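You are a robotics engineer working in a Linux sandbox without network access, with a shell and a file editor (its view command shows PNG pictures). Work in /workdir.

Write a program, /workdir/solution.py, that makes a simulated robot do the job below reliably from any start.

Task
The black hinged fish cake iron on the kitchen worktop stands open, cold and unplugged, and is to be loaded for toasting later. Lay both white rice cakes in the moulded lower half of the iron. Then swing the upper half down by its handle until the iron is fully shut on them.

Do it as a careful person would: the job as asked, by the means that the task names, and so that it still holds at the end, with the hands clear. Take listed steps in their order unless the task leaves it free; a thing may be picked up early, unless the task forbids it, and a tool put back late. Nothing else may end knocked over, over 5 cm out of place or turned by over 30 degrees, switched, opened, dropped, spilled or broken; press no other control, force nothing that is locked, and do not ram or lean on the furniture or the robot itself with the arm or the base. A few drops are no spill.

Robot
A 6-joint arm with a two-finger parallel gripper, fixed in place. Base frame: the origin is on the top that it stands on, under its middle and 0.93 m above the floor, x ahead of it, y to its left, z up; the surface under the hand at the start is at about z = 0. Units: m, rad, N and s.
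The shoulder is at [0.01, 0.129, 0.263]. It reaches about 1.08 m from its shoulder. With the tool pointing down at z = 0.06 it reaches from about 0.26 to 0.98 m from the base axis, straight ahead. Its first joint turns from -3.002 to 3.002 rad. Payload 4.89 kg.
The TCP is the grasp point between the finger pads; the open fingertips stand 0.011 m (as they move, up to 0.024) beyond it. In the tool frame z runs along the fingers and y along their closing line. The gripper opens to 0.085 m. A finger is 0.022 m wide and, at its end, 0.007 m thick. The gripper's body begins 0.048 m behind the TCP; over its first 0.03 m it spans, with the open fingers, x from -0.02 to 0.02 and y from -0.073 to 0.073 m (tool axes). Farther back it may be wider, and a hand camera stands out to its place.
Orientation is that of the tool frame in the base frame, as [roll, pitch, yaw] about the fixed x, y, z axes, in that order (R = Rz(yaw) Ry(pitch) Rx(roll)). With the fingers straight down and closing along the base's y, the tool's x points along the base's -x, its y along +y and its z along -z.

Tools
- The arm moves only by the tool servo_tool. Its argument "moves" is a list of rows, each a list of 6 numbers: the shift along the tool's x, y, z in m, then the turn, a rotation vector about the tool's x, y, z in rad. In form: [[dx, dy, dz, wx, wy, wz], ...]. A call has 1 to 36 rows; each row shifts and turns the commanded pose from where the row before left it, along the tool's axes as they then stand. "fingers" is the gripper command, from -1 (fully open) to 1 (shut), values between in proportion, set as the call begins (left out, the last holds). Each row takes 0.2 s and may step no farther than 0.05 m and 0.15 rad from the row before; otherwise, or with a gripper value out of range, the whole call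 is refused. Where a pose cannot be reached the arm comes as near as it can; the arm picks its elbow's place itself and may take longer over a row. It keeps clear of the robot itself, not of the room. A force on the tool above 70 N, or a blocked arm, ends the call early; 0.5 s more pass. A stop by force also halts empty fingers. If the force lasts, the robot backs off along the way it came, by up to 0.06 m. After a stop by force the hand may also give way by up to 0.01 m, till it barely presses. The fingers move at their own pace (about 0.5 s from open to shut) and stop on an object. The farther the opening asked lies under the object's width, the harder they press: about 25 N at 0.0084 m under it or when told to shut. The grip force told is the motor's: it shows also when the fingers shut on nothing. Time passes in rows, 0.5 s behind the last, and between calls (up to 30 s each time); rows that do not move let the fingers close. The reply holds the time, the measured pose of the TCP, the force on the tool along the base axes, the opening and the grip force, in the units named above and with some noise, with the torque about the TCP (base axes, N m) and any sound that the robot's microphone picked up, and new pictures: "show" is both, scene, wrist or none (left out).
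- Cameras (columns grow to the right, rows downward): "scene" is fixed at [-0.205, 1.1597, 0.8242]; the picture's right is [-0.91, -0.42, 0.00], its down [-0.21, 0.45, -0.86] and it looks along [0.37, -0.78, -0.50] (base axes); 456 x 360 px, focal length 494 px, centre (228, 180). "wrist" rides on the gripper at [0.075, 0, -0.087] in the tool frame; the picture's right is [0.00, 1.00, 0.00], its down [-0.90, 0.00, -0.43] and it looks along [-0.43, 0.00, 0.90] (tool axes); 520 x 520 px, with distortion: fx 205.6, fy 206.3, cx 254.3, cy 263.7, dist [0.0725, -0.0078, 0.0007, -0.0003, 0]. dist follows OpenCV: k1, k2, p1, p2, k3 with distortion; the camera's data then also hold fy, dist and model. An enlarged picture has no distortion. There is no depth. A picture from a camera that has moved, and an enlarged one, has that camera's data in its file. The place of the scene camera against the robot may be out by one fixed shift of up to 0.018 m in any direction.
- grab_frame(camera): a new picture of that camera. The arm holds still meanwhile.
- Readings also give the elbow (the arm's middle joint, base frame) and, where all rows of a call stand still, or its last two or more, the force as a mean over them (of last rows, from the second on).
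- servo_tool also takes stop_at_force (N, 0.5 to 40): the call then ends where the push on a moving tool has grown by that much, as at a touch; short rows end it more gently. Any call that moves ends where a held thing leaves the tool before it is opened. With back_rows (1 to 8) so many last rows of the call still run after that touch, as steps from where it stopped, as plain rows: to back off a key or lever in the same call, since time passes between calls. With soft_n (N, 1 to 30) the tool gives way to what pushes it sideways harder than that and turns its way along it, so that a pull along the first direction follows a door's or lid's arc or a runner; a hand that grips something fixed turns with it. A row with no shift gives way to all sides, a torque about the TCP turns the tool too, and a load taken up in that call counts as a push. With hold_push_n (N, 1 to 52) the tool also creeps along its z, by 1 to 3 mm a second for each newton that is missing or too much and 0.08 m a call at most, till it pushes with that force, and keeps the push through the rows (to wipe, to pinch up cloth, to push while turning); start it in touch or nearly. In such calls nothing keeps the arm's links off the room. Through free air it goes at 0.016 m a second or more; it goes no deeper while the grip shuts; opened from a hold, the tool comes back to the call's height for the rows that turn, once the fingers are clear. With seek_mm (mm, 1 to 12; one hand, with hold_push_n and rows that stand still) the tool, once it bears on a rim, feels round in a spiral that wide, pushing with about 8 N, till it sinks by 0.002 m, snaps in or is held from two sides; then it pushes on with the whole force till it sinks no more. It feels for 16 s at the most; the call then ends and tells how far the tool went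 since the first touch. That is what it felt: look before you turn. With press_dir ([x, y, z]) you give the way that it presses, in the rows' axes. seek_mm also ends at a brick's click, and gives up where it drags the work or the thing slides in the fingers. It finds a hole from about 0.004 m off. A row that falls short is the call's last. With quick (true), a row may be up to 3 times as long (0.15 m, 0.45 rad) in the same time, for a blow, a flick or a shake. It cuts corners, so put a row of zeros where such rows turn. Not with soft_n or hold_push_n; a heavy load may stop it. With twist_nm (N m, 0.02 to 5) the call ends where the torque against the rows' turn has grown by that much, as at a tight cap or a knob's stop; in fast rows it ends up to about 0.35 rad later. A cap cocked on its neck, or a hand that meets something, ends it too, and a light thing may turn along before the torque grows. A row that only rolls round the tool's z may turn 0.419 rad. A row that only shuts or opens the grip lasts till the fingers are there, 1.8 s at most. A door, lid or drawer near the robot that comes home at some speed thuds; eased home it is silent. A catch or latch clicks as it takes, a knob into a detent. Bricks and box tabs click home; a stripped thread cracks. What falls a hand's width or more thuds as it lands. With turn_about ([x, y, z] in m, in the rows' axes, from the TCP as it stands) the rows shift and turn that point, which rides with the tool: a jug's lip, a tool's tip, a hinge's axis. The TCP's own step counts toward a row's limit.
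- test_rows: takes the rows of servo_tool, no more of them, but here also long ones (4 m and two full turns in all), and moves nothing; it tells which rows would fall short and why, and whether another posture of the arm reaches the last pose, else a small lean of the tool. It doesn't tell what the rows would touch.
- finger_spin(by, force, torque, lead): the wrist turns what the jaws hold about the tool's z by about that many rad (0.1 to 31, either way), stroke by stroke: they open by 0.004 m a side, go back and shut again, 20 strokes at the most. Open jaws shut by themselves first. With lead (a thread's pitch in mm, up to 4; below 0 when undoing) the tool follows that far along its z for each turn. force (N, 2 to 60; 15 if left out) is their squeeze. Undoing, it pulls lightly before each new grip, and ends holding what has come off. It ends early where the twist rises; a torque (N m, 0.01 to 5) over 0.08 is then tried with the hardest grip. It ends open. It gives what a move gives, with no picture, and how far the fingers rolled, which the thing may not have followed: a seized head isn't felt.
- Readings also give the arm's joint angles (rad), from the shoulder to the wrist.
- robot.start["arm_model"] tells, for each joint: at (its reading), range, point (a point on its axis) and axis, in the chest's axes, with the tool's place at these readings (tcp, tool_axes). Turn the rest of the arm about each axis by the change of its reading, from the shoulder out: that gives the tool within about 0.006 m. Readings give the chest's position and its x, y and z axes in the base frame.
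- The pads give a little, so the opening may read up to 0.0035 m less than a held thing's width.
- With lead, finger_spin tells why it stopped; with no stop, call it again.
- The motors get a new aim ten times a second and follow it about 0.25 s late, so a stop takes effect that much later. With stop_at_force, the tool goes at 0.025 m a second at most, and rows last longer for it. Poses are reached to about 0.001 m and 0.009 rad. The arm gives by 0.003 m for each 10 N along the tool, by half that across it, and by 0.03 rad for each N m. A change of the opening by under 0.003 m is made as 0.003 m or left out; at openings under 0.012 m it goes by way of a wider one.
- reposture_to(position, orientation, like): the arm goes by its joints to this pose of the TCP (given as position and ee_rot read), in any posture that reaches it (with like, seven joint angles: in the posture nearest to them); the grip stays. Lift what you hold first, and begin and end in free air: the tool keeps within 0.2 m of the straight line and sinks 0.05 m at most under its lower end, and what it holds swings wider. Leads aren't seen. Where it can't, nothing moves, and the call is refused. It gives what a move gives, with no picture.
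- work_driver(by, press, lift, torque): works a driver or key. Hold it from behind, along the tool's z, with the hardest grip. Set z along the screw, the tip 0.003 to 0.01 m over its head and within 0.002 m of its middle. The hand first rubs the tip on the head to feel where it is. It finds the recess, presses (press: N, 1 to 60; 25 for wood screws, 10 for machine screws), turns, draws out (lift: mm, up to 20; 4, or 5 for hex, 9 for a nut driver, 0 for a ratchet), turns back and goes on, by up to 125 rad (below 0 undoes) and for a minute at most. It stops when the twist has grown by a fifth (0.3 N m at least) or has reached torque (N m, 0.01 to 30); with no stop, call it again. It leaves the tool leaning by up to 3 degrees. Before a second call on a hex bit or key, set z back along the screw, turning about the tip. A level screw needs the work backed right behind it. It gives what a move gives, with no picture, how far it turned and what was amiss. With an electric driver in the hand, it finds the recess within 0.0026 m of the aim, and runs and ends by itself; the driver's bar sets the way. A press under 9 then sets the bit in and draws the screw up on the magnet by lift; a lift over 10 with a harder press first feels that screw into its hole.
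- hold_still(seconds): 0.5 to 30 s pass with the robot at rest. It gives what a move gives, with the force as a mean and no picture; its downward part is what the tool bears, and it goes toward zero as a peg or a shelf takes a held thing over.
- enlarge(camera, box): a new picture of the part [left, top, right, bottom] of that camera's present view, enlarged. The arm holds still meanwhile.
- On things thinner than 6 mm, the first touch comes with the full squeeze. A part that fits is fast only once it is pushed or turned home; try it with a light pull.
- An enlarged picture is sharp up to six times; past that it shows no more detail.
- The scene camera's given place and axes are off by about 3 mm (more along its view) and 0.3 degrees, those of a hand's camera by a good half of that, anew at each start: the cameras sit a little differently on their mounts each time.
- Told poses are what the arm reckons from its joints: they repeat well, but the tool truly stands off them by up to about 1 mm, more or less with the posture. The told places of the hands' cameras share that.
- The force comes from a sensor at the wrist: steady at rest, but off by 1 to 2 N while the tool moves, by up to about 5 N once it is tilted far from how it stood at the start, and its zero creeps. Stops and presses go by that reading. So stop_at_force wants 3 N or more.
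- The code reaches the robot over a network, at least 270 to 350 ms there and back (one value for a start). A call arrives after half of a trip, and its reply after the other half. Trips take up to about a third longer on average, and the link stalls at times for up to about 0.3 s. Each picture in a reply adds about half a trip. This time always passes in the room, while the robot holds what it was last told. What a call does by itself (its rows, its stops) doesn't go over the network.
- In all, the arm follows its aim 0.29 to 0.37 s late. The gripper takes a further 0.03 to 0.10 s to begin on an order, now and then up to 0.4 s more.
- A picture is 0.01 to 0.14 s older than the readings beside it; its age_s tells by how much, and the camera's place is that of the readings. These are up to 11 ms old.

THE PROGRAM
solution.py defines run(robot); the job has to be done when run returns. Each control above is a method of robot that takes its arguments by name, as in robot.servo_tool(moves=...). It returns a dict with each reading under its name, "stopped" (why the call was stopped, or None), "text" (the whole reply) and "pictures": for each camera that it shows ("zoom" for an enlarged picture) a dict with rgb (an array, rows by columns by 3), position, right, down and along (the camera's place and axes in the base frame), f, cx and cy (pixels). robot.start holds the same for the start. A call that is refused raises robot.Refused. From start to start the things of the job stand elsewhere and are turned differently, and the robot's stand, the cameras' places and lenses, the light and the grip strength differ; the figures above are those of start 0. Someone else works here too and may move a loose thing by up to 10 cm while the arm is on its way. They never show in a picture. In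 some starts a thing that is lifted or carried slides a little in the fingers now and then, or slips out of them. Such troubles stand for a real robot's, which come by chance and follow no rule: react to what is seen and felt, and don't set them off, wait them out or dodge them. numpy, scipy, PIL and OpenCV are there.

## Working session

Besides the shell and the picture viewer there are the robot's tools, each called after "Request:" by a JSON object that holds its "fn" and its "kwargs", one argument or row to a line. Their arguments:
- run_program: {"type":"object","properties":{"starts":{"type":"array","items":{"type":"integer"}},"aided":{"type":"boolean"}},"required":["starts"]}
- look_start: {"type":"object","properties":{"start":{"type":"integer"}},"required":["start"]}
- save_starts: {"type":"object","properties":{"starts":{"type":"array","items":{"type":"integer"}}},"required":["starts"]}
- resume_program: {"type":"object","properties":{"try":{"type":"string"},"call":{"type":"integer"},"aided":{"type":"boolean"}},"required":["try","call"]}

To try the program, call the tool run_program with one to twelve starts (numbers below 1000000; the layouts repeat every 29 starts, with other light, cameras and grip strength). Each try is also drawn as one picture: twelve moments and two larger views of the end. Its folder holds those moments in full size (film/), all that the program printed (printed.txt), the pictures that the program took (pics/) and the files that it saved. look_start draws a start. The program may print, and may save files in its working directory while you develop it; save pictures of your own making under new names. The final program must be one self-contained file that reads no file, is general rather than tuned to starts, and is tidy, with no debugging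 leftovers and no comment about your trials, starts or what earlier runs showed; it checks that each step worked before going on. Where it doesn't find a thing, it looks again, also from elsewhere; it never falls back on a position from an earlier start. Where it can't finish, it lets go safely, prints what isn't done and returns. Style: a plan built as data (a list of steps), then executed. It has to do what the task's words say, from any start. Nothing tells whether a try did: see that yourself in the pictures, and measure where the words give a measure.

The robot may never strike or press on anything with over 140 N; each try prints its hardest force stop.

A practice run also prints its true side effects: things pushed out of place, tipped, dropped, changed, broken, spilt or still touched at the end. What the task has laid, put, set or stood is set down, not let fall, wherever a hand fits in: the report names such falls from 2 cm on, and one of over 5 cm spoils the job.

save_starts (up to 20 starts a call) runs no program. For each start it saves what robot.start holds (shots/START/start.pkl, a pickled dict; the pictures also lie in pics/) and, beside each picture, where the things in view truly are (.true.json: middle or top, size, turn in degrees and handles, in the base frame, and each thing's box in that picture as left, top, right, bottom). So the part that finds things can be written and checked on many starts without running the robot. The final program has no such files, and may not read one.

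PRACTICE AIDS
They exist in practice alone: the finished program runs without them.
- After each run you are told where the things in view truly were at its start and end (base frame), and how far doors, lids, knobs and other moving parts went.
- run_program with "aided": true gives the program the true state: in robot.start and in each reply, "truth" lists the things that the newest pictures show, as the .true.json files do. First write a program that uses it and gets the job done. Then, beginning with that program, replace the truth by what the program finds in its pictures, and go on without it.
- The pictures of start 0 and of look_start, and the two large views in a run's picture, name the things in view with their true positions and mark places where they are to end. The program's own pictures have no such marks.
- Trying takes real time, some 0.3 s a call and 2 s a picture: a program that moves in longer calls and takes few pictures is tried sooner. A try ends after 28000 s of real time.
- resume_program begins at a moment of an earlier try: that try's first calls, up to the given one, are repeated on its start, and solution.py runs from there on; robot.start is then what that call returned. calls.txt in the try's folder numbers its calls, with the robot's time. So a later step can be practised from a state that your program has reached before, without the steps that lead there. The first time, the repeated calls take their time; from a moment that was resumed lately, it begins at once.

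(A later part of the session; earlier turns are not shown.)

View /workdir/my/m_scene0.png

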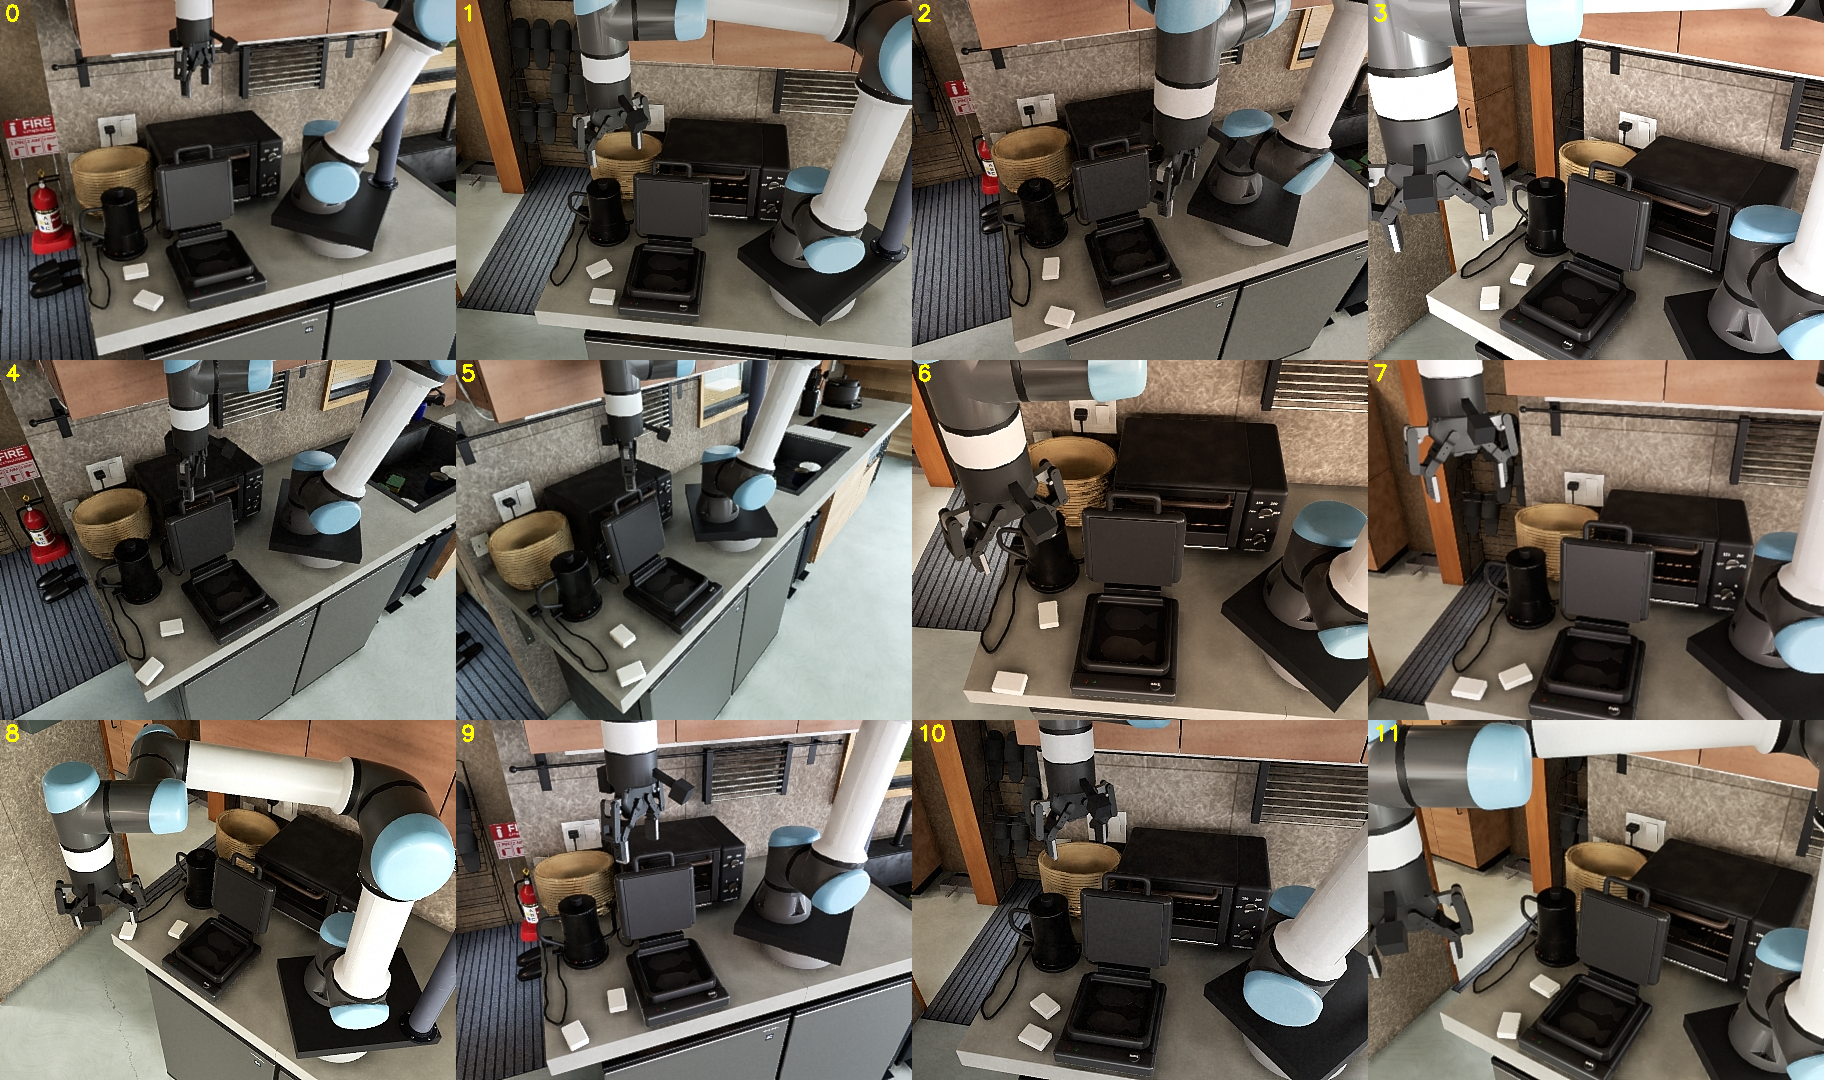

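View /workdir/my/m_wrist0.png

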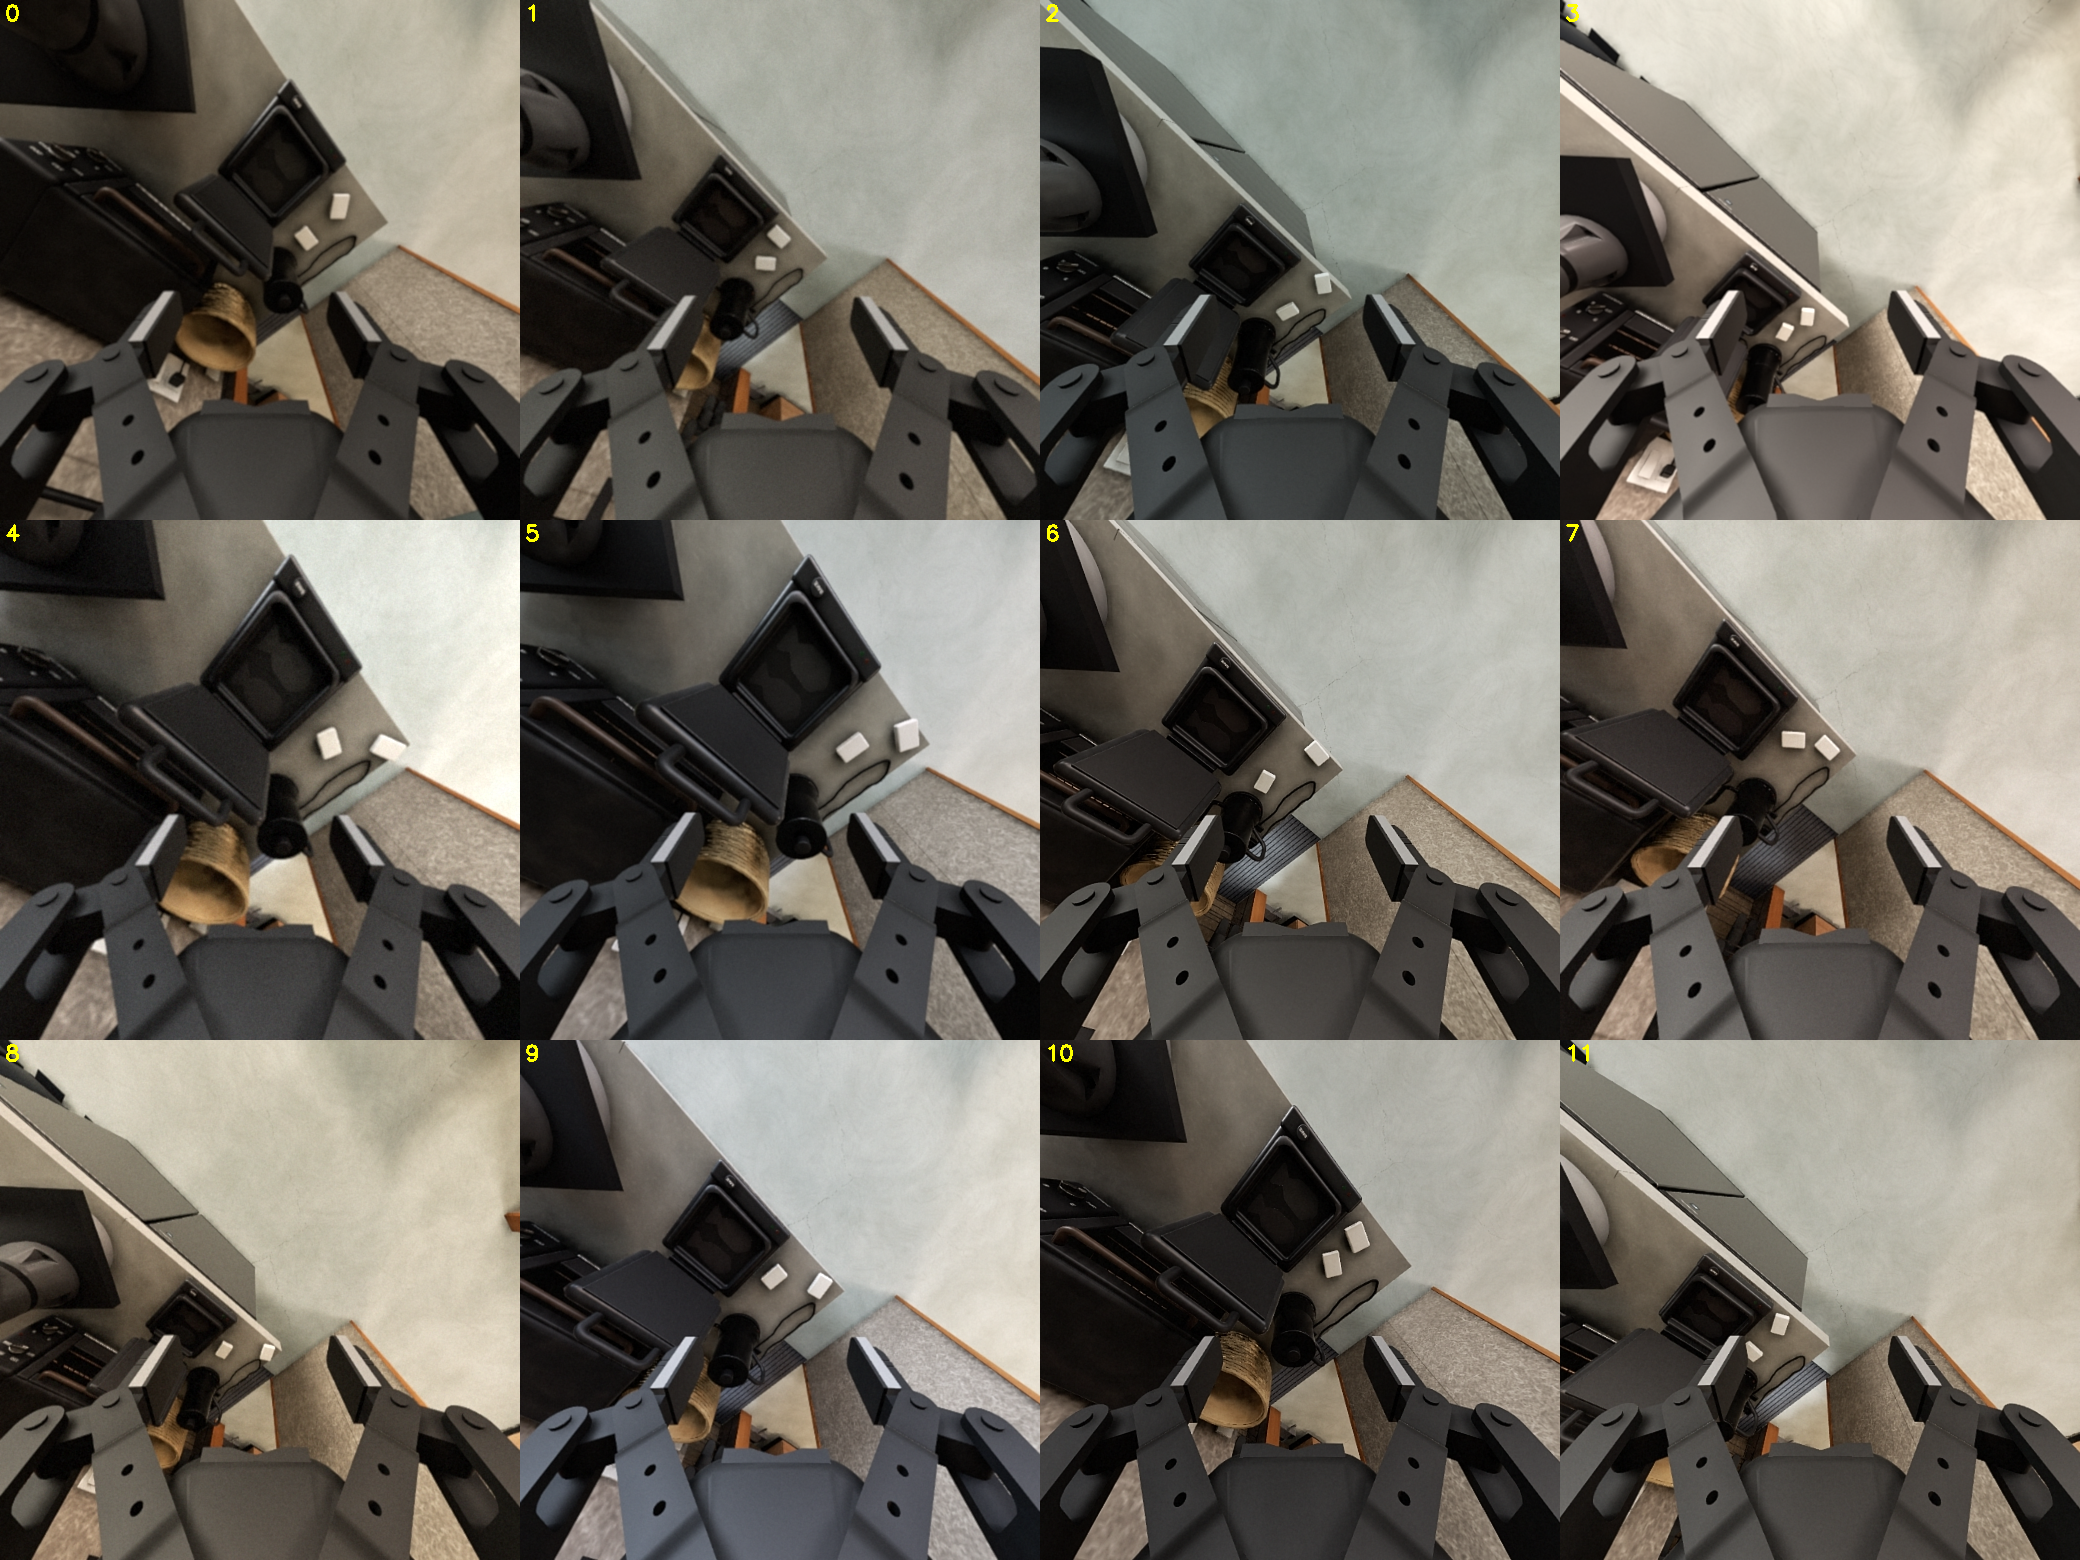

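```bash
cd /workdir; cat > lib0.py <<'E'
import numpy as np, pickle, cv2
from scipy.spatial.transform import Rotation as Rot
np.set_printoptions(precision=4,suppress=True,linewidth=200)
UP=np.array([0,0,1.])
def rows_between(p,R,q,S,step=0.04,turn=0.12):
    w=Rot.from_matrix(R.T@S).as_rotvec()
    n=max(1,int(np.ceil(max(np.linalg.norm(q-p)/step,np.linalg.norm(w)/turn))))
    rows=[];Rk=R
    for k in range(n):
        rows.append([*map(float,Rk.T@(q-p)/n),*map(float,w/n)]);Rk=Rk@Rot.from_rotvec(w/n).as_matrix()
    return rows
class Arm:
    def __init__(s,robot): s.r=robot;s.last=robot.start
    @property
    def p(s): return np.array(s.last['position'])
    @property
    def R(s): return Rot.from_euler('xyz',s.last['ee_rot']).as_matrix()
    def go(s,*poses,step=0.04,turn=0.12,**kw):
        p,R=s.p,s.R;rows=[]
        for q,S in poses:
            rows+=rows_between(p,R,np.array(q,float),S,step,turn);p,R=np.array(q,float),S
        for i in range(0,len(rows),36):
            s.last=s.r.servo_tool(moves=rows[i:i+36],**kw)
            if s.last['stopped']: break
        print('go',p,'err',s.p-p,Rot.from_matrix(R.T@s.R).as_rotvec(),'J',s.last['joint angles'],'F',s.last['wrist_force'],'w',s.last['width'],s.last['grip_force'],s.last['stopped'])
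        return s.last
def down(yaw): return Rot.from_euler('xyz',[np.pi,0,np.radians(yaw)]).as_matrix()
O=np.array([0.2475,0.290,0]);FR=np.array([-1,1,0])/2**.5;LF=np.array([1,1,0])/2**.5
def I(f,l,z): return O+f*FR+l*LF+z*UP
def tilt(axis,deg): return Rot.from_rotvec(np.array(axis)*np.radians(deg)).as_matrix()
E
cat lib0.py > solution.py; cat >> solution.py <<'E'
def run(robot):
    a=Arm(robot);shots=[]
    def shot(name,boxes=((0,0,520,520),)):
        r=robot.grab_frame(camera='wrist');shots.append((name,r['pictures']['wrist'],r['position'],r['ee_rot']))
        for b in boxes:
            r=robot.enlarge(camera='wrist',box=list(b));shots.append((name+'z',r['pictures']['zoom'],r['position'],r['ee_rot']))
        print(r['text'],{k:v for k,v in r['pictures']['zoom'].items() if k!='rgb'},r['pictures']['zoom']['rgb'].shape)
    r=a.go((I(0.08,0,0.40),down(135)));print(r['text'],r.keys())
    a.go((I(0.03,0,0.25),down(135)));shot('a',[(100,20,410,330)])
    a.go((I(0.0,0,0.15),down(135)));shot('b',[(100,20,410,330)])
    a.go((I(0.10,0,0.25),down(135)),(I(0.04,0,0.30),tilt(LF,-50)@down(135)));shot('c',[(100,20,410,330)])
    a.go((I(0.06,0.18,0.3),down(135)));shot('d',[(100,20,410,330)])
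    a.go((I(0.06,0.18,0.3),down(45)),(I(-0.02,0.14,0.3),tilt(FR,40)@down(45)));shot('e',[(100,20,410,330)])
    a.go((I(0.06,0.14,0.35),down(90)),(I(-0.05,0,0.37),down(135)));shot('f',[(100,20,410,330)])
    r=robot.enlarge(camera='scene',box=[130,130,290,320]);shots.append(('s',r['pictures']['zoom'],0,0))
    pickle.dump(shots,open('explore1.pkl','wb'))
E
```

```text
(no output)
```

Request:
{"fn": "run_program", "kwargs": {
  "starts": [0],
  "aided": true
}}

```text
start 0: the program crashed; ended at 3 s after 3 calls; force stops 0; side effects: none; picture: runs/003_start0/film.png
truly, at the start (base frame, m): rice cake middle [0.332, 0.457, 0.008], turned 180.0 degrees; fish cake iron top [0.247, 0.29, 0.038], turned -135.0 degrees; rice cake middle [0.416, 0.384, 0.008], turned 41.0 degrees; fish cake iron lid middle [0.333, 0.205, 0.168], turned to 100.0 degrees (shut 0.0, open 100.0); left wall cupboard door middle [0.467, 0.171, 0.76], turned to 0.0 degrees (shut 0.0, open 92.0); kettle lid middle [0.504, 0.306, 0.174], turned -135.0 degrees; toaster oven door middle [0.364, 0.05, 0.123], turned to -0.0 degrees (shut 0.0, open 88.0); middle wall cupboard door middle [0.242, -0.054, 0.76], turned to 0.0 degrees (shut 0.0, open 92.0); toaster oven heat dial middle [0.228, -0.074, 0.16], turned to 0.0 degrees (shut 0.0, open 210.0); fish cake iron cord middle [0.4, 0.215, 0.03]
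truly, at the end (base frame, m): rice cake middle [0.332, 0.457, 0.008], turned 180.0 degrees; fish cake iron top [0.247, 0.29, 0.038], turned -135.0 degrees; rice cake middle [0.416, 0.384, 0.008], turned 41.0 degrees; fish cake iron lid middle [0.333, 0.205, 0.168], turned to 100.0 degrees (shut 0.0, open 100.0); kettle lid middle [0.504, 0.306, 0.174], turned -135.0 degrees; left wall cupboard door middle [0.467, 0.171, 0.76], turned to 0.0 degrees (shut 0.0, open 92.0); toaster oven door middle [0.364, 0.05, 0.123], turned to -0.0 degrees (shut 0.0, open 88.0); fish cake iron middle [0.24, 0.297, 0.035], turned -135.0 degrees; fish cake iron bake button middle [0.129, 0.323, 0.042], slid to -0.0 (shut 0.0, open 0.003); fish cake iron cord middle [0.4, 0.215, 0.03]; electric kettle middle [0.5, 0.302, 0.092], turned -135.0 degrees
truly, parts that move: fish cake iron lid turns from 0 (shut) to 100 (open) degrees: 100 at the start, 100 to 100 on the way, 100 at the end; left wall cupboard door turns from 0 (shut) to 92 (open) degrees: 0 at the start, 0 to 0 on the way, 0 at the end; toaster oven door turns from 0 (shut) to 88 (open) degrees: -0 at the start, -0 to -0 on the way, -0 at the end; middle wall cupboard door turns from 0 (shut) to 92 (open) degrees: 0 at the start, 0 to 0 on the way, 0 at the end; toaster oven heat dial turns from 0 (shut) to 210 (open) degrees: 0 at the start, 0 to 0 on the way, 0 at the end; fish cake iron bake button slides from 0 (shut) to 3 (open) mm: -0 at the start, -0 to -0 on the way, -0 at the end
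go [0.1909 0.3466 0.4   ] err [ 0.0654 -0.0611  0.0394] [ 0.0001 -0.0021 -0.4468] J [0.572, -0.415, 0.0, 1.911, 1.496, 1.571, 0.911] F [0.1, -0.7, 0.2] w 0.0853 0.1 None
clock: 1.6
position: [0.2563, 0.2855, 0.4394]
ee_rot: [-3.141, 0.002, 2.803]
wrist_force: [0.1, -0.7, 0.2]
moment: [0.09, 0.0, -0.02]
width: 0.0853
grip_force: 0.1
joint angles: [0.572, -0.415, 0.0, 1.911, 1.496, 1.571, 0.911]
elbow: [-0.088, -0.087, 0.6519]
out of reach, approached as far as the arm can: row 4 (row 4: the arm would meet the robot's body; short by 0.025 m and 0.105 rad)
joints allow a turn about the tool's z of: [2.094, -3.84]
chest position: [-0.0, -0.0, 0.263]
chest axes: [[1.0, 0.0, 0.0], [0.0, 1.0, 0.0], [0.0, 0.0, 1.0]] dict_keys(['stopped', 'text', 'clock', 'position', 'ee_rot', 'wrist_force', 'moment', 'width', 'grip_force', 'joint angles', 'elbow', 'out of reach, approached as far as the arm can', "joints allow a turn about the tool's z of", 'chest position', 'chest axes', 'truth', 'pictures'])
go [0.2263 0.3112 0.25  ] err [ 0.03   -0.0256  0.1873] [ 0.0001 -0.0021 -0.4488] J [0.572, -0.415, 0.0, 1.916, 1.501, 1.573, 0.909] F [-0.4, -0.7, 0.2] w 0.0853 0.0 None
Traceback (most recent call last):
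  File "solution.py", line 39, in run
    a.go((I(0.03,0,0.25),down(135)));shot('a',[(100,20,410,330)])
                                     ~~~~^^^^^^^^^^^^^^^^^^^^^^^^
  File "solution.py", line 34, in shot
    r=robot.grab_frame(camera='wrist');shots.append((name,r['pictures']['wrist'],r['position'],r['ee_rot']))
                                                                                 ~^^^^^^^^^^^^
KeyError: 'position'
```

View /workdir/runs/003_start0/film.png

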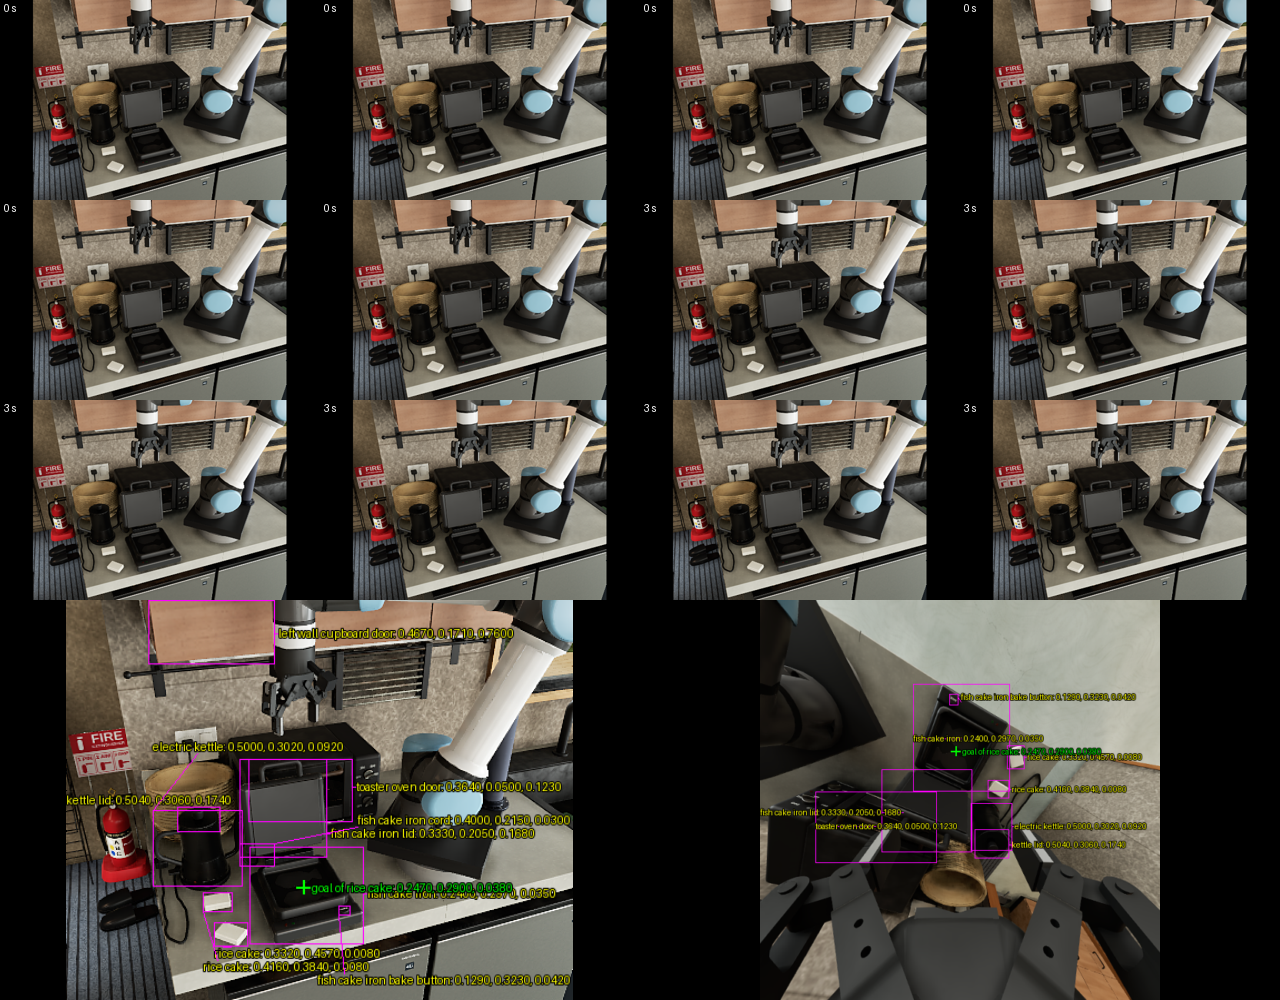

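```bash
cd /workdir; ls -R runs/003_start0; cat runs/003_start0/calls.txt; python3 - <<'E'
import pickle,numpy as np
for i in range(29):
    s=pickle.load(open(f'shots/{i}/start.pkl','rb'))
    w=s['pictures']['wrist']
    print(i,s['joint angles'],s['elbow'],w['f'],w['cx'],w['cy'],s['pictures']['scene']['f'])
E
```

```text
runs/003_start0:
calls.txt
film
film.png
pics
printed.txt
solution.py

runs/003_start0/film:
00_0s.png
01_0s.png
02_0s.png
03_0s.png
04_0s.png
05_0s.png
06_3s.png
07_3s.png
08_3s.png
09_3s.png
10_3s.png
11_3s.png

runs/003_start0/pics:
000_scene.json
000_scene.png
000_wrist.json
000_wrist.png
003_wrist.json
003_wrist.png
1 1.6 s servo_tool
2 2.8 s servo_tool
3 3.1 s grab_frame
0 [0.374, -0.415, 0.0, 1.834, 1.421, 1.573, 0.374] [-0.102, -0.056, 0.652] 205.6 254.3 263.7 494.5
1 [0.983, -0.127, 0.0, 1.538, 1.41, 1.571, 0.983] [0.0239, -0.0412, 0.6851] 205.6 254.3 263.7 494.5
2 [1.185, -0.213, 0.0, 1.808, 1.593, 1.571, 1.183] [0.0201, -0.0799, 0.6782] 205.6 254.3 263.7 374.8
3 [1.504, -0.035, 0.0, 1.606, 1.571, 1.571, 1.504] [0.0519, -0.014, 0.6879] 205.6 254.3 263.7 494.5
4 [0.4, -0.34, 0.0, 2.042, 1.7, 1.571, 0.398] [-0.0742, -0.0489, 0.6639] 205.6 254.3 263.7 351.4
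5 [0.401, -0.34, 0.0, 2.04, 1.7, 1.571, 0.4] [-0.0731, -0.049, 0.6641] 205.6 254.3 263.7 334.9
6 [0.927, -0.028, 0.0, 1.593, 1.567, 1.571, 0.927] [0.047, -0.005, 0.688] 205.6 254.3 263.7 490.7
7 [0.892, 0.045, 0.0, 1.477, 1.522, 1.571, 0.892] [0.0671, 0.0199, 0.6881] 205.6 254.3 263.7 446.9
8 [1.477, 0.005, 0.0, 1.395, 1.401, 1.571, 1.475] [0.053, 0.0031, 0.6879] 205.6 254.3 263.7 494.5
9 [0.852, -0.148, 0.0, 1.742, 1.593, 1.571, 0.85] [0.0128, -0.0419, 0.683] 205.6 254.3 263.7 385.1
10 [0.536, -0.279, 0.0, 1.876, 1.597, 1.571, 0.536] [-0.0439, -0.054, 0.6718] 205.6 254.3 263.7 434.7
11 [1.319, 0.115, 0.0, 1.513, 1.628, 1.571, 1.319] [0.0648, 0.0489, 0.6851] 205.6 254.3 263.7 494.5
12 [1.087, 0.065, 0.0, 1.545, 1.609, 1.571, 1.087] [0.066, 0.0271, 0.687] 205.6 254.3 263.7 407.4
13 [1.461, -0.115, 0.0, 1.731, 1.616, 1.571, 1.463] [0.048, -0.0479, 0.685] 205.6 254.3 263.7 494.5
14 [0.981, 0.068, 0.0, 1.477, 1.545, 1.571, 0.981] [0.0701, 0.0281, 0.6871] 205.6 254.3 263.7 466.9
15 [0.48, -0.197, 0.0, 1.74, 1.543, 1.571, 0.48] [-0.0171, -0.032, 0.6802] 205.6 254.3 263.7 443.6
16 [0.822, 0.12, 0.0, 1.461, 1.581, 1.571, 0.822] [0.089, 0.042, 0.6851] 205.6 254.3 263.7 376.6
17 [0.85, -0.136, 0.0, 1.688, 1.55, 1.571, 0.85] [0.0171, -0.0389, 0.6842] 205.6 254.3 263.7 494.5
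18 [0.874, -0.145, 0.0, 1.58, 1.436, 1.571, 0.874] [0.0151, -0.0419, 0.6841] 205.6 254.3 263.7 462.6
19 [0.871, -0.129, 0.0, 1.52, 1.391, 1.571, 0.871] [0.019, -0.0372, 0.684] 205.6 254.3 263.7 476.0
20 [0.407, -0.339, 0.0, 2.04, 1.7, 1.571, 0.407] [-0.0729, -0.0501, 0.6639] 205.6 254.3 263.7 443.7
21 [0.836, 0.108, 0.0, 1.649, 1.758, 1.571, 0.836] [0.085, 0.0389, 0.686] 205.6 254.3 263.7 356.0
22 [0.398, -0.339, 0.0, 2.042, 1.7, 1.571, 0.398] [-0.0731, -0.0481, 0.664] 205.6 254.3 263.7 371.9
23 [0.422, -0.333, 0.0, 2.037, 1.703, 1.571, 0.422] [-0.07, -0.0511, 0.6651] 205.6 254.3 263.7 408.6
24 [0.412, -0.339, 0.0, 2.039, 1.702, 1.573, 0.412] [-0.072, -0.05, 0.6639] 205.6 254.3 263.7 345.4
25 [0.398, -0.342, 0.0, 2.042, 1.698, 1.569, 0.396] [-0.074, -0.049, 0.663] 205.6 254.3 263.7 494.5
26 [0.845, -0.195, 0.0, 1.689, 1.494, 1.571, 0.845] [0.0, -0.057, 0.6801] 205.6 254.3 263.7 472.0
27 [0.487, -0.194, 0.0, 1.822, 1.627, 1.571, 0.487] [-0.0159, -0.0319, 0.68] 205.6 254.3 263.7 346.2
28 [0.569, 0.042, 0.0, 1.538, 1.576, 1.573, 0.565] [0.071, 0.0162, 0.6878] 205.6 254.3 263.7 416.0
```

```bash
cd /workdir; cat > kin.py <<'E'
import numpy as np,pickle
from scipy.spatial.transform import Rotation as Rot
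from scipy.optimize import least_squares
S=pickle.load(open('/workdir/shots/0/start.pkl','rb'));M=S['arm_model'];C=np.array(S['chest position'])
IDX=[0,1,3,4,5,6]
def fk(q):
    R=np.eye(3);t=np.zeros(3);pts=[]
    for a,i in zip(q,IDX):
        P=np.array(M['point'][i]);A=np.array(M['axis'][i]);A=A/np.linalg.norm(A)
        pts.append(R@P+t+C)
        Q=Rot.from_rotvec(A*(a-M['at'][i])).as_matrix()
        t=R@(P-Q@P)+t;R=R@Q
    return R@np.array(M['tcp'])+t+C,R@np.array(M['tool_axes']).T,pts
Q0=np.array([M['at'][i] for i in IDX])
def ik(p,R,q0=Q0):
    def f(q):
        a,B,_=fk(q);return np.r_[a-p,0.3*Rot.from_matrix(R.T@B).as_rotvec()]
    r=least_squares(f,q0);return r.x,np.linalg.norm(r.fun)
E
python3 - <<'E'
from kin import *
from lib0 import *
for z in(0.05,0.1,0.15,0.2,0.25,0.3,0.35,0.4,0.45):
    print(z,[ (np.round(ik(I(f,l,z),down(135))[0][:2],2)).tolist() for f,l in((-0.14,0),(0,0),(0.12,0),(0,0.05),(0,0.1),(0.05,0.18))])
E
cat lib0.py > solution.py; cat >> solution.py <<'E'
def run(robot):
    a=Arm(robot)
    a.go((I(0.0,0.12,0.42),down(180)),(I(0.05,0.12,0.35),down(135)))
    def test(*poses):
        p,R=a.p,a.R;rows=[]
        for q,S in poses:
            rows+=rows_between(p,R,np.array(q,float),S,1,3);p,R=np.array(q,float),S
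        r=robot.test_rows(moves=rows)
        return r
    r=test((I(0,0.12,0.2),down(135)),(I(0,0,0.2),down(135)));print(r)
    r=test((I(0,0.12,0.4),down(135)),(I(0,-0.05,0.4),down(135)));print(r)
    for z in (0.06,0.12,0.2,0.28,0.36):
      for f in(-0.14,0,0.12):
        r=test((I(f,0.12,z),down(135)),(I(f,0.03,z),down(135)),(I(f,0,z),down(135)),(I(f,-0.03,z),down(135)),(I(f,-0.06,z),down(135)));print(z,f,r['text'][:400])
E
```

```text
0.05 [[0.19, 0.28], [0.6, 0.28], [0.95, 0.34], [0.62, 0.35], [0.64, 0.41], [0.76, 0.53]]
0.1 [[0.19, 0.07], [0.6, 0.07], [0.95, 0.17], [0.62, 0.18], [0.64, 0.27], [0.76, 0.42]]
0.15 [[0.19, -0.1], [0.6, -0.1], [0.95, 0.02], [0.62, 0.03], [0.64, 0.14], [0.76, 0.32]]
0.2 [[0.19, -0.23], [0.6, -0.23], [0.95, -0.1], [0.62, -0.08], [0.64, 0.04], [0.76, 0.24]]
0.25 [[0.19, -0.32], [0.6, -0.32], [0.95, -0.19], [0.62, -0.17], [0.64, -0.04], [0.76, 0.17]]
0.3 [[0.19, -0.38], [0.6, -0.38], [0.95, -0.25], [0.62, -0.23], [0.64, -0.1], [0.76, 0.12]]
0.35 [[0.19, -0.41], [0.6, -0.41], [0.95, -0.28], [0.62, -0.27], [0.64, -0.14], [0.76, 0.08]]
0.4 [[0.19, -0.42], [0.6, -0.42], [0.95, -0.3], [0.62, -0.29], [0.64, -0.16], [0.76, 0.06]]
0.45 [[0.19, -0.42], [0.6, -0.42], [0.95, -0.3], [0.62, -0.29], [0.64, -0.16], [0.76, 0.05]]
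```

Request:
{"fn": "run_program", "kwargs": {
  "starts": [0],
  "aided": true
}}

```text
start 0: the program ran to its end; ended at 9 s after 18 calls; force stops 0; side effects: none; picture: runs/004_start0/film.png
truly, at the start (base frame, m): rice cake middle [0.332, 0.457, 0.008], turned 180.0 degrees; fish cake iron top [0.247, 0.29, 0.038], turned -135.0 degrees; rice cake middle [0.416, 0.384, 0.008], turned 41.0 degrees; fish cake iron lid middle [0.333, 0.205, 0.168], turned to 100.0 degrees (shut 0.0, open 100.0); left wall cupboard door middle [0.467, 0.171, 0.76], turned to 0.0 degrees (shut 0.0, open 92.0); kettle lid middle [0.504, 0.306, 0.174], turned -135.0 degrees; toaster oven door middle [0.364, 0.05, 0.123], turned to -0.0 degrees (shut 0.0, open 88.0); middle wall cupboard door middle [0.242, -0.054, 0.76], turned to 0.0 degrees (shut 0.0, open 92.0); toaster oven heat dial middle [0.228, -0.074, 0.16], turned to 0.0 degrees (shut 0.0, open 210.0); fish cake iron cord middle [0.4, 0.215, 0.03]
truly, at the end (base frame, m): rice cake middle [0.332, 0.457, 0.008], turned 180.0 degrees; fish cake iron top [0.247, 0.29, 0.038], turned -135.0 degrees; rice cake middle [0.416, 0.384, 0.008], turned 41.0 degrees; fish cake iron lid middle [0.333, 0.205, 0.168], turned to 100.0 degrees (shut 0.0, open 100.0); kettle lid middle [0.504, 0.306, 0.174], turned -135.0 degrees; fish cake iron middle [0.24, 0.297, 0.035], turned -135.0 degrees; fish cake iron bake button middle [0.129, 0.323, 0.042], slid to -0.0 (shut 0.0, open 0.003); electric kettle middle [0.5, 0.302, 0.092], turned -135.0 degrees; fish cake iron cord middle [0.4, 0.215, 0.03]; kettle base cord middle [0.516, 0.418, 0.008]; kettle base middle [0.504, 0.306, 0.006], turned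 -135.0 degrees; electric kettle switch middle [0.556, 0.358, 0.029], turned to 0.1 degrees (shut 0.0, open 18.0); toaster oven door middle [0.364, 0.05, 0.123], turned to -0.0 degrees (shut 0.0, open 88.0)
truly, parts that move: fish cake iron lid turns from 0 (shut) to 100 (open) degrees: 100 at the start, 100 to 100 on the way, 100 at the end; left wall cupboard door turns from 0 (shut) to 92 (open) degrees: 0 at the start, 0 to 0 on the way, 0 at the end; toaster oven door turns from 0 (shut) to 88 (open) degrees: -0 at the start, -0 to -0 on the way, -0 at the end; middle wall cupboard door turns from 0 (shut) to 92 (open) degrees: 0 at the start, 0 to 0 on the way, 0 at the end; toaster oven heat dial turns from 0 (shut) to 210 (open) degrees: 0 at the start, 0 to 0 on the way, 0 at the end; fish cake iron bake button slides from 0 (shut) to 3 (open) mm: -0 at the start, -0 to -0 on the way, -0 at the end; electric kettle switch turns from 0 (shut) to 18 (open) degrees: 0.1 at the start, 0.1 to 0.1 on the way, 0.1 at the end
, 0.0, -1.0], 'now': -0.0, 'shut_open': [0.0, 0.003]}, {'name': 'electric kettle', 'centre': [0.5, 0.302, 0.092], 'size': [0.234, 0.116, 0.159], 'yaw': -135.0, 'tilt': 0, 'foot_top_z': [0.012, 0.171], 'handles': [[0.576, 0.378, 0.107]]}, {'name': 'fish cake iron cord', 'centre': [0.4, 0.215, 0.03], 'corners': [[0.44, 0.21, 0.051], [0.414, 0.267, 0.049], [0.322, 0.216, 0.02], [0.367, 0.181, 0.01]], 'top_z': 0.059}, {'name': 'kettle base cord', 'centre': [0.516, 0.418, 0.008], 'corners': [[0.622, 0.325, 0.029], [0.437, 0.522, 0.003], [0.412, 0.519, 0.003], [0.566, 0.301, 0.005]], 'top_z': 0.042}, {'name': 'kettle base', 'centre': [0.504, 0.306, 0.006], 'size': [0.124, 0.124, 0.012], 'yaw': -135.0, 'tilt': 0, 'foot_top_z': [0.0, 0.012]}, {'name':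 'electric kettle switch', 'centre': [0.556, 0.358, 0.029], 'handles': [[0.559, 0.361, 0.032]], 'moves': 'turns', 'axis': [-0.71, 0.71, 0.0], 'pivot': [0.545, 0.347, 0.029], 'now': 0.1, 'shut_open': [0.0, 18.0]}, {'name': 'toaster oven door', 'centre': [0.364, 0.05, 0.123], 'handles': [[0.341, 0.072, 0.195]], 'moves': 'turns', 'axis': [-0.71, -0.71, 0.0], 'pivot': [0.334, 0.021, 0.036], 'now': -0.0, 'shut_open': [0.0, 88.0]}], 'pictures': {}}
0.06 -0.14 every row is in reach
0.06 0 every row is in reach
0.06 0.12 every row is in reach
0.12 -0.14 every row is in reach
0.12 0 every row is in reach
0.12 0.12 every row is in reach
0.2 -0.14 every row is in reach
0.2 0 every row is in reach
0.2 0.12 every row is in reach
0.28 -0.14 every row is in reach
0.28 0 would fall short: row 4, 5 (row 4: the arm would meet the robot's body; short by 0.018 m and 0.0 rad; no clear posture reaches the last pose from here; it does with the tool turned by [-0.192, 0.192, 0.0] rad about the base axes)
0.28 0.12 would fall short: row 4, 5 (row 4: the arm would meet the robot's body; short by 0.009 m and 0.0 rad; no clear posture reaches the last pose from here; it does with the tool turned by [-0.192, 0.192, 0.0] rad about the base axes)
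0.36 -0.14 every row is in reach
0.36 0 would fall short: row 3, 4, 5 (row 3: the arm would meet the robot's body; short by 0.011 m and 0.0 rad; no clear posture reaches the last pose from here; it does with the tool turned by [0.0, 0.262, 0.0] rad about the base axes)
0.36 0.12 would fall short: row 3, 4, 5 (row 3: the arm would meet the robot's body; short by 0.005 m and 0.0 rad; no clear posture reaches the last pose from here; it does with the tool turned by [-0.262, 0.0, 0.0] rad about the base axes)
```

```bash
cd /workdir; cat lib0.py > solution.py; cat >> solution.py <<'E'
def run(robot):
    a=Arm(robot);shots=[]
    def shot(name,boxes=((0,0,520,520),)):
        r=robot.grab_frame(camera='wrist');shots.append((name,r['pictures']['wrist'],a.p,a.R))
        for b in boxes:
            r=robot.enlarge(camera='wrist',box=list(b));shots.append((name+'z',r['pictures']['zoom'],a.p,a.R))
    B=[(100,20,410,330)]
    a.go((I(0.0,0.12,0.42),down(180)),(I(0.05,0.12,0.35),down(135)))
    a.go((I(0.03,0.06,0.22),down(135)),(I(0.03,0,0.22),down(135)));shot('a',B)
    a.go((I(0.0,0,0.13),down(135)));shot('b',B)
    a.go((I(0.10,0.03,0.22),down(135)),(I(0.02,0.0,0.26),tilt(LF,-45)@down(135)));shot('c',B)
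    a.go((I(0.06,0.18,0.25),down(135)));shot('d',B)
    a.go((I(0.06,0.18,0.3),down(45)),(I(-0.02,0.14,0.26),tilt(FR,40)@down(45)));shot('e',B)
    a.go((I(0.06,0.14,0.35),down(90)),(I(-0.09,0.05,0.35),down(135)));shot('f',B)
    a.go((I(0.06,0.14,0.35),down(135)),(I(0.16,0.03,0.2),down(135)),(I(0.17,0.0,0.12),tilt(LF,-45)@down(135)));shot('g',B)
    r=robot.enlarge(camera='scene',box=[130,130,290,320]);shots.append(('s',r['pictures']['zoom'],0,0))
    print({k:v for k,v in shots[1][1].items() if k!='rgb'},shots[1][1]['rgb'].shape,r['text'])
    pickle.dump(shots,open('explore1.pkl','wb'))
E
python3 -c "
from lib0 import *
print((tilt(LF,-45)@down(135))[:,2]@np.c_[FR,LF,UP], (tilt(FR,40)@down(45))[:,2]@np.c_[FR,LF,UP])"
```

```text
[-0.7071  0.     -0.7071] [-0.     -0.6428 -0.766 ]
```

Request:
{"fn": "run_program", "kwargs": {
  "starts": [0]
}}

```text
start 0: the program ran to its end; ended at 31 s after 23 calls; force stops 0; side effects: none; picture: runs/005_start0/film.png
truly, at the start (base frame, m): rice cake middle [0.332, 0.457, 0.008], turned 180.0 degrees; fish cake iron top [0.247, 0.29, 0.038], turned -135.0 degrees; rice cake middle [0.416, 0.384, 0.008], turned 41.0 degrees; fish cake iron lid middle [0.333, 0.205, 0.168], turned to 100.0 degrees (shut 0.0, open 100.0); left wall cupboard door middle [0.467, 0.171, 0.76], turned to 0.0 degrees (shut 0.0, open 92.0); kettle lid middle [0.504, 0.306, 0.174], turned -135.0 degrees; toaster oven door middle [0.364, 0.05, 0.123], turned to -0.0 degrees (shut 0.0, open 88.0); middle wall cupboard door middle [0.242, -0.054, 0.76], turned to 0.0 degrees (shut 0.0, open 92.0); toaster oven heat dial middle [0.228, -0.074, 0.16], turned to 0.0 degrees (shut 0.0, open 210.0); fish cake iron cord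 middle [0.4, 0.215, 0.03]
truly, at the end (base frame, m): rice cake middle [0.332, 0.457, 0.008], turned 180.0 degrees; fish cake iron top [0.247, 0.29, 0.038], turned -135.0 degrees; rice cake middle [0.416, 0.384, 0.008], turned 41.0 degrees; fish cake iron lid middle [0.333, 0.205, 0.168], turned to 100.0 degrees (shut 0.0, open 100.0); fish cake iron bake button middle [0.129, 0.323, 0.042], slid to -0.0 (shut 0.0, open 0.003); fish cake iron middle [0.24, 0.297, 0.035], turned -135.0 degrees; fish cake iron cord middle [0.4, 0.215, 0.03]; kettle lid middle [0.504, 0.306, 0.174], turned -135.0 degrees; electric kettle middle [0.5, 0.302, 0.092], turned -135.0 degrees; kettle base cord middle [0.516, 0.418, 0.008]; kettle base middle [0.504, 0.306, 0.006], turned -135.0 degrees; toaster oven door middle [0.364, 0.05, 0.123], turned to -0.0 degrees (shut 0.0, open 88.0); electric kettle switch middle [0.556, 0.358, 0.029], turned to 0.1 degrees (shut 0.0, open 18.0)
truly, parts that move: fish cake iron lid turns from 0 (shut) to 100 (open) degrees: 100 at the start, 100 to 100 on the way, 100 at the end; left wall cupboard door turns from 0 (shut) to 92 (open) degrees: 0 at the start, 0 to 0 on the way, -0 at the end; toaster oven door turns from 0 (shut) to 88 (open) degrees: -0 at the start, -0 to -0 on the way, -0 at the end; middle wall cupboard door turns from 0 (shut) to 92 (open) degrees: 0 at the start, 0 to 0 on the way, 0 at the end; toaster oven heat dial turns from 0 (shut) to 210 (open) degrees: 0 at the start, 0 to 0 on the way, 0 at the end; fish cake iron bake button slides from 0 (shut) to 3 (open) mm: -0 at the start, -0 to -0 on the way, -0 at the end; electric kettle switch turns from 0 (shut) to 18 (open) degrees: 0.1 at the start, 0.1 to 0.1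 on the way, 0.1 at the end; toaster oven timer dial turns from 0 (shut) to 270 (open) degrees: 0 at the start, 0 to 0 on the way, 0 at the end
go [0.297  0.4102 0.35  ] err [ 0.0001 -0.     -0.0004] [0.0006 0.004  0.0032] J [0.757, -0.061, 0.0, 1.878, 1.817, 1.567, 1.548] F [0.3, -0.3, 0.5] w 0.0853 0.1 None
go [0.2263 0.3112 0.22  ] err [ 0.0006 -0.      0.0001] [-0.0056 -0.005  -0.0068] J [0.693, -0.246, 0.0, 2.393, 2.154, 1.574, 1.471] F [-0.5, -0.5, -0.2] w 0.0853 0.1 None
go [0.2475 0.29   0.13  ] err [-0.0013 -0.0005  0.0002] [ 0.0056 -0.002   0.0022] J [0.6, -0.035, 0.0, 2.539, 2.498, 1.573, 1.389] F [-0.1, -0.2, -0.1] w 0.0853 0.0 None
go [0.2334 0.3041 0.26  ] err [ 0.0013 -0.0004  0.0002] [0.0058 0.0104 0.0023] J [1.122, -0.024, 0.0, 2.203, 1.859, 2.29, 2.032] F [0.5, 0.4, -0.2] w 0.0853 0.1 None
go [0.3324 0.4597 0.25  ] err [-0.0012  0.0004  0.0003] [-0.0046 -0.009  -0.0058] J [0.789, 0.173, 0.0, 1.902, 2.08, 1.58, 1.567] F [-0.8, -0.3, 0.0] w 0.0853 0.0 None
go [0.3606 0.3749 0.26  ] err [-0.0277  0.0839  0.0372] [-0.0261  0.6998 -0.0737] J [0.78, 0.124, 0.0, 1.827, 1.953, 1.571, 3.06] F [-0.3, -0.1, -0.8] w 0.0853 0.0 None
go [0.3465 0.2617 0.35  ] err [-0.0012  0.0006 -0.001 ] [0.0016 0.004  0.0022] J [0.387, -0.286, 0.0, 2.061, 1.772, 1.567, 1.175] F [0.2, -0.1, -0.2] w 0.0853 0.1 None
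go [0.1273 0.4102 0.12  ] err [ 0.0013 -0.0007  0.0009] [-0.0027  0.0004  0.0008] J [1.415, 0.443, 0.0, 2.016, 1.929, 2.18, 2.372] F [0.5, 0.2, 0.0] w 0.0853 0.0 None
{'position': array([0.1729, 0.3638, 0.3063]), 'right': array([0.7028, 0.7113, 0.0027]), 'down': array([ 0.6397, -0.6337,  0.4349]), 'along': array([ 0.3111, -0.3039, -0.9005]), 'f': 359.5, 'cx': 258.6, 'cy': 400.3, 'age_s': 0.045} (520, 520, 3) 1.89 times; it has an f, cx and cy of its own
```

```bash
cd /workdir; ls runs/005_start0; python3 - <<'E'
import pickle,numpy as np,cv2
sh=pickle.load(open('runs/005_start0/explore1.pkl','rb'))
g=lambda im:(255*(im/255.)**0.55).astype(np.uint8)
z=[g(s[1]['rgb'][:,:,::-1]) for s in sh if s[0].endswith('z')]
w=[g(s[1]['rgb'][:,:,::-1]) for s in sh if len(s[0])==1 and s[0]!='s']
cv2.imwrite('my/e1.png',np.vstack([np.hstack([z[0],z[1],z[2]]),np.hstack([z[3],z[5],z[6]])]))
print(sh[-1][1]['rgb'].shape)
cv2.imwrite('my/e2.png',g(sh[-1][1]['rgb'][:,:,::-1]))
E
```

```text
calls.txt
explore1.pkl
film
film.png
pics
printed.txt
solution.py
(360, 456, 3)
```

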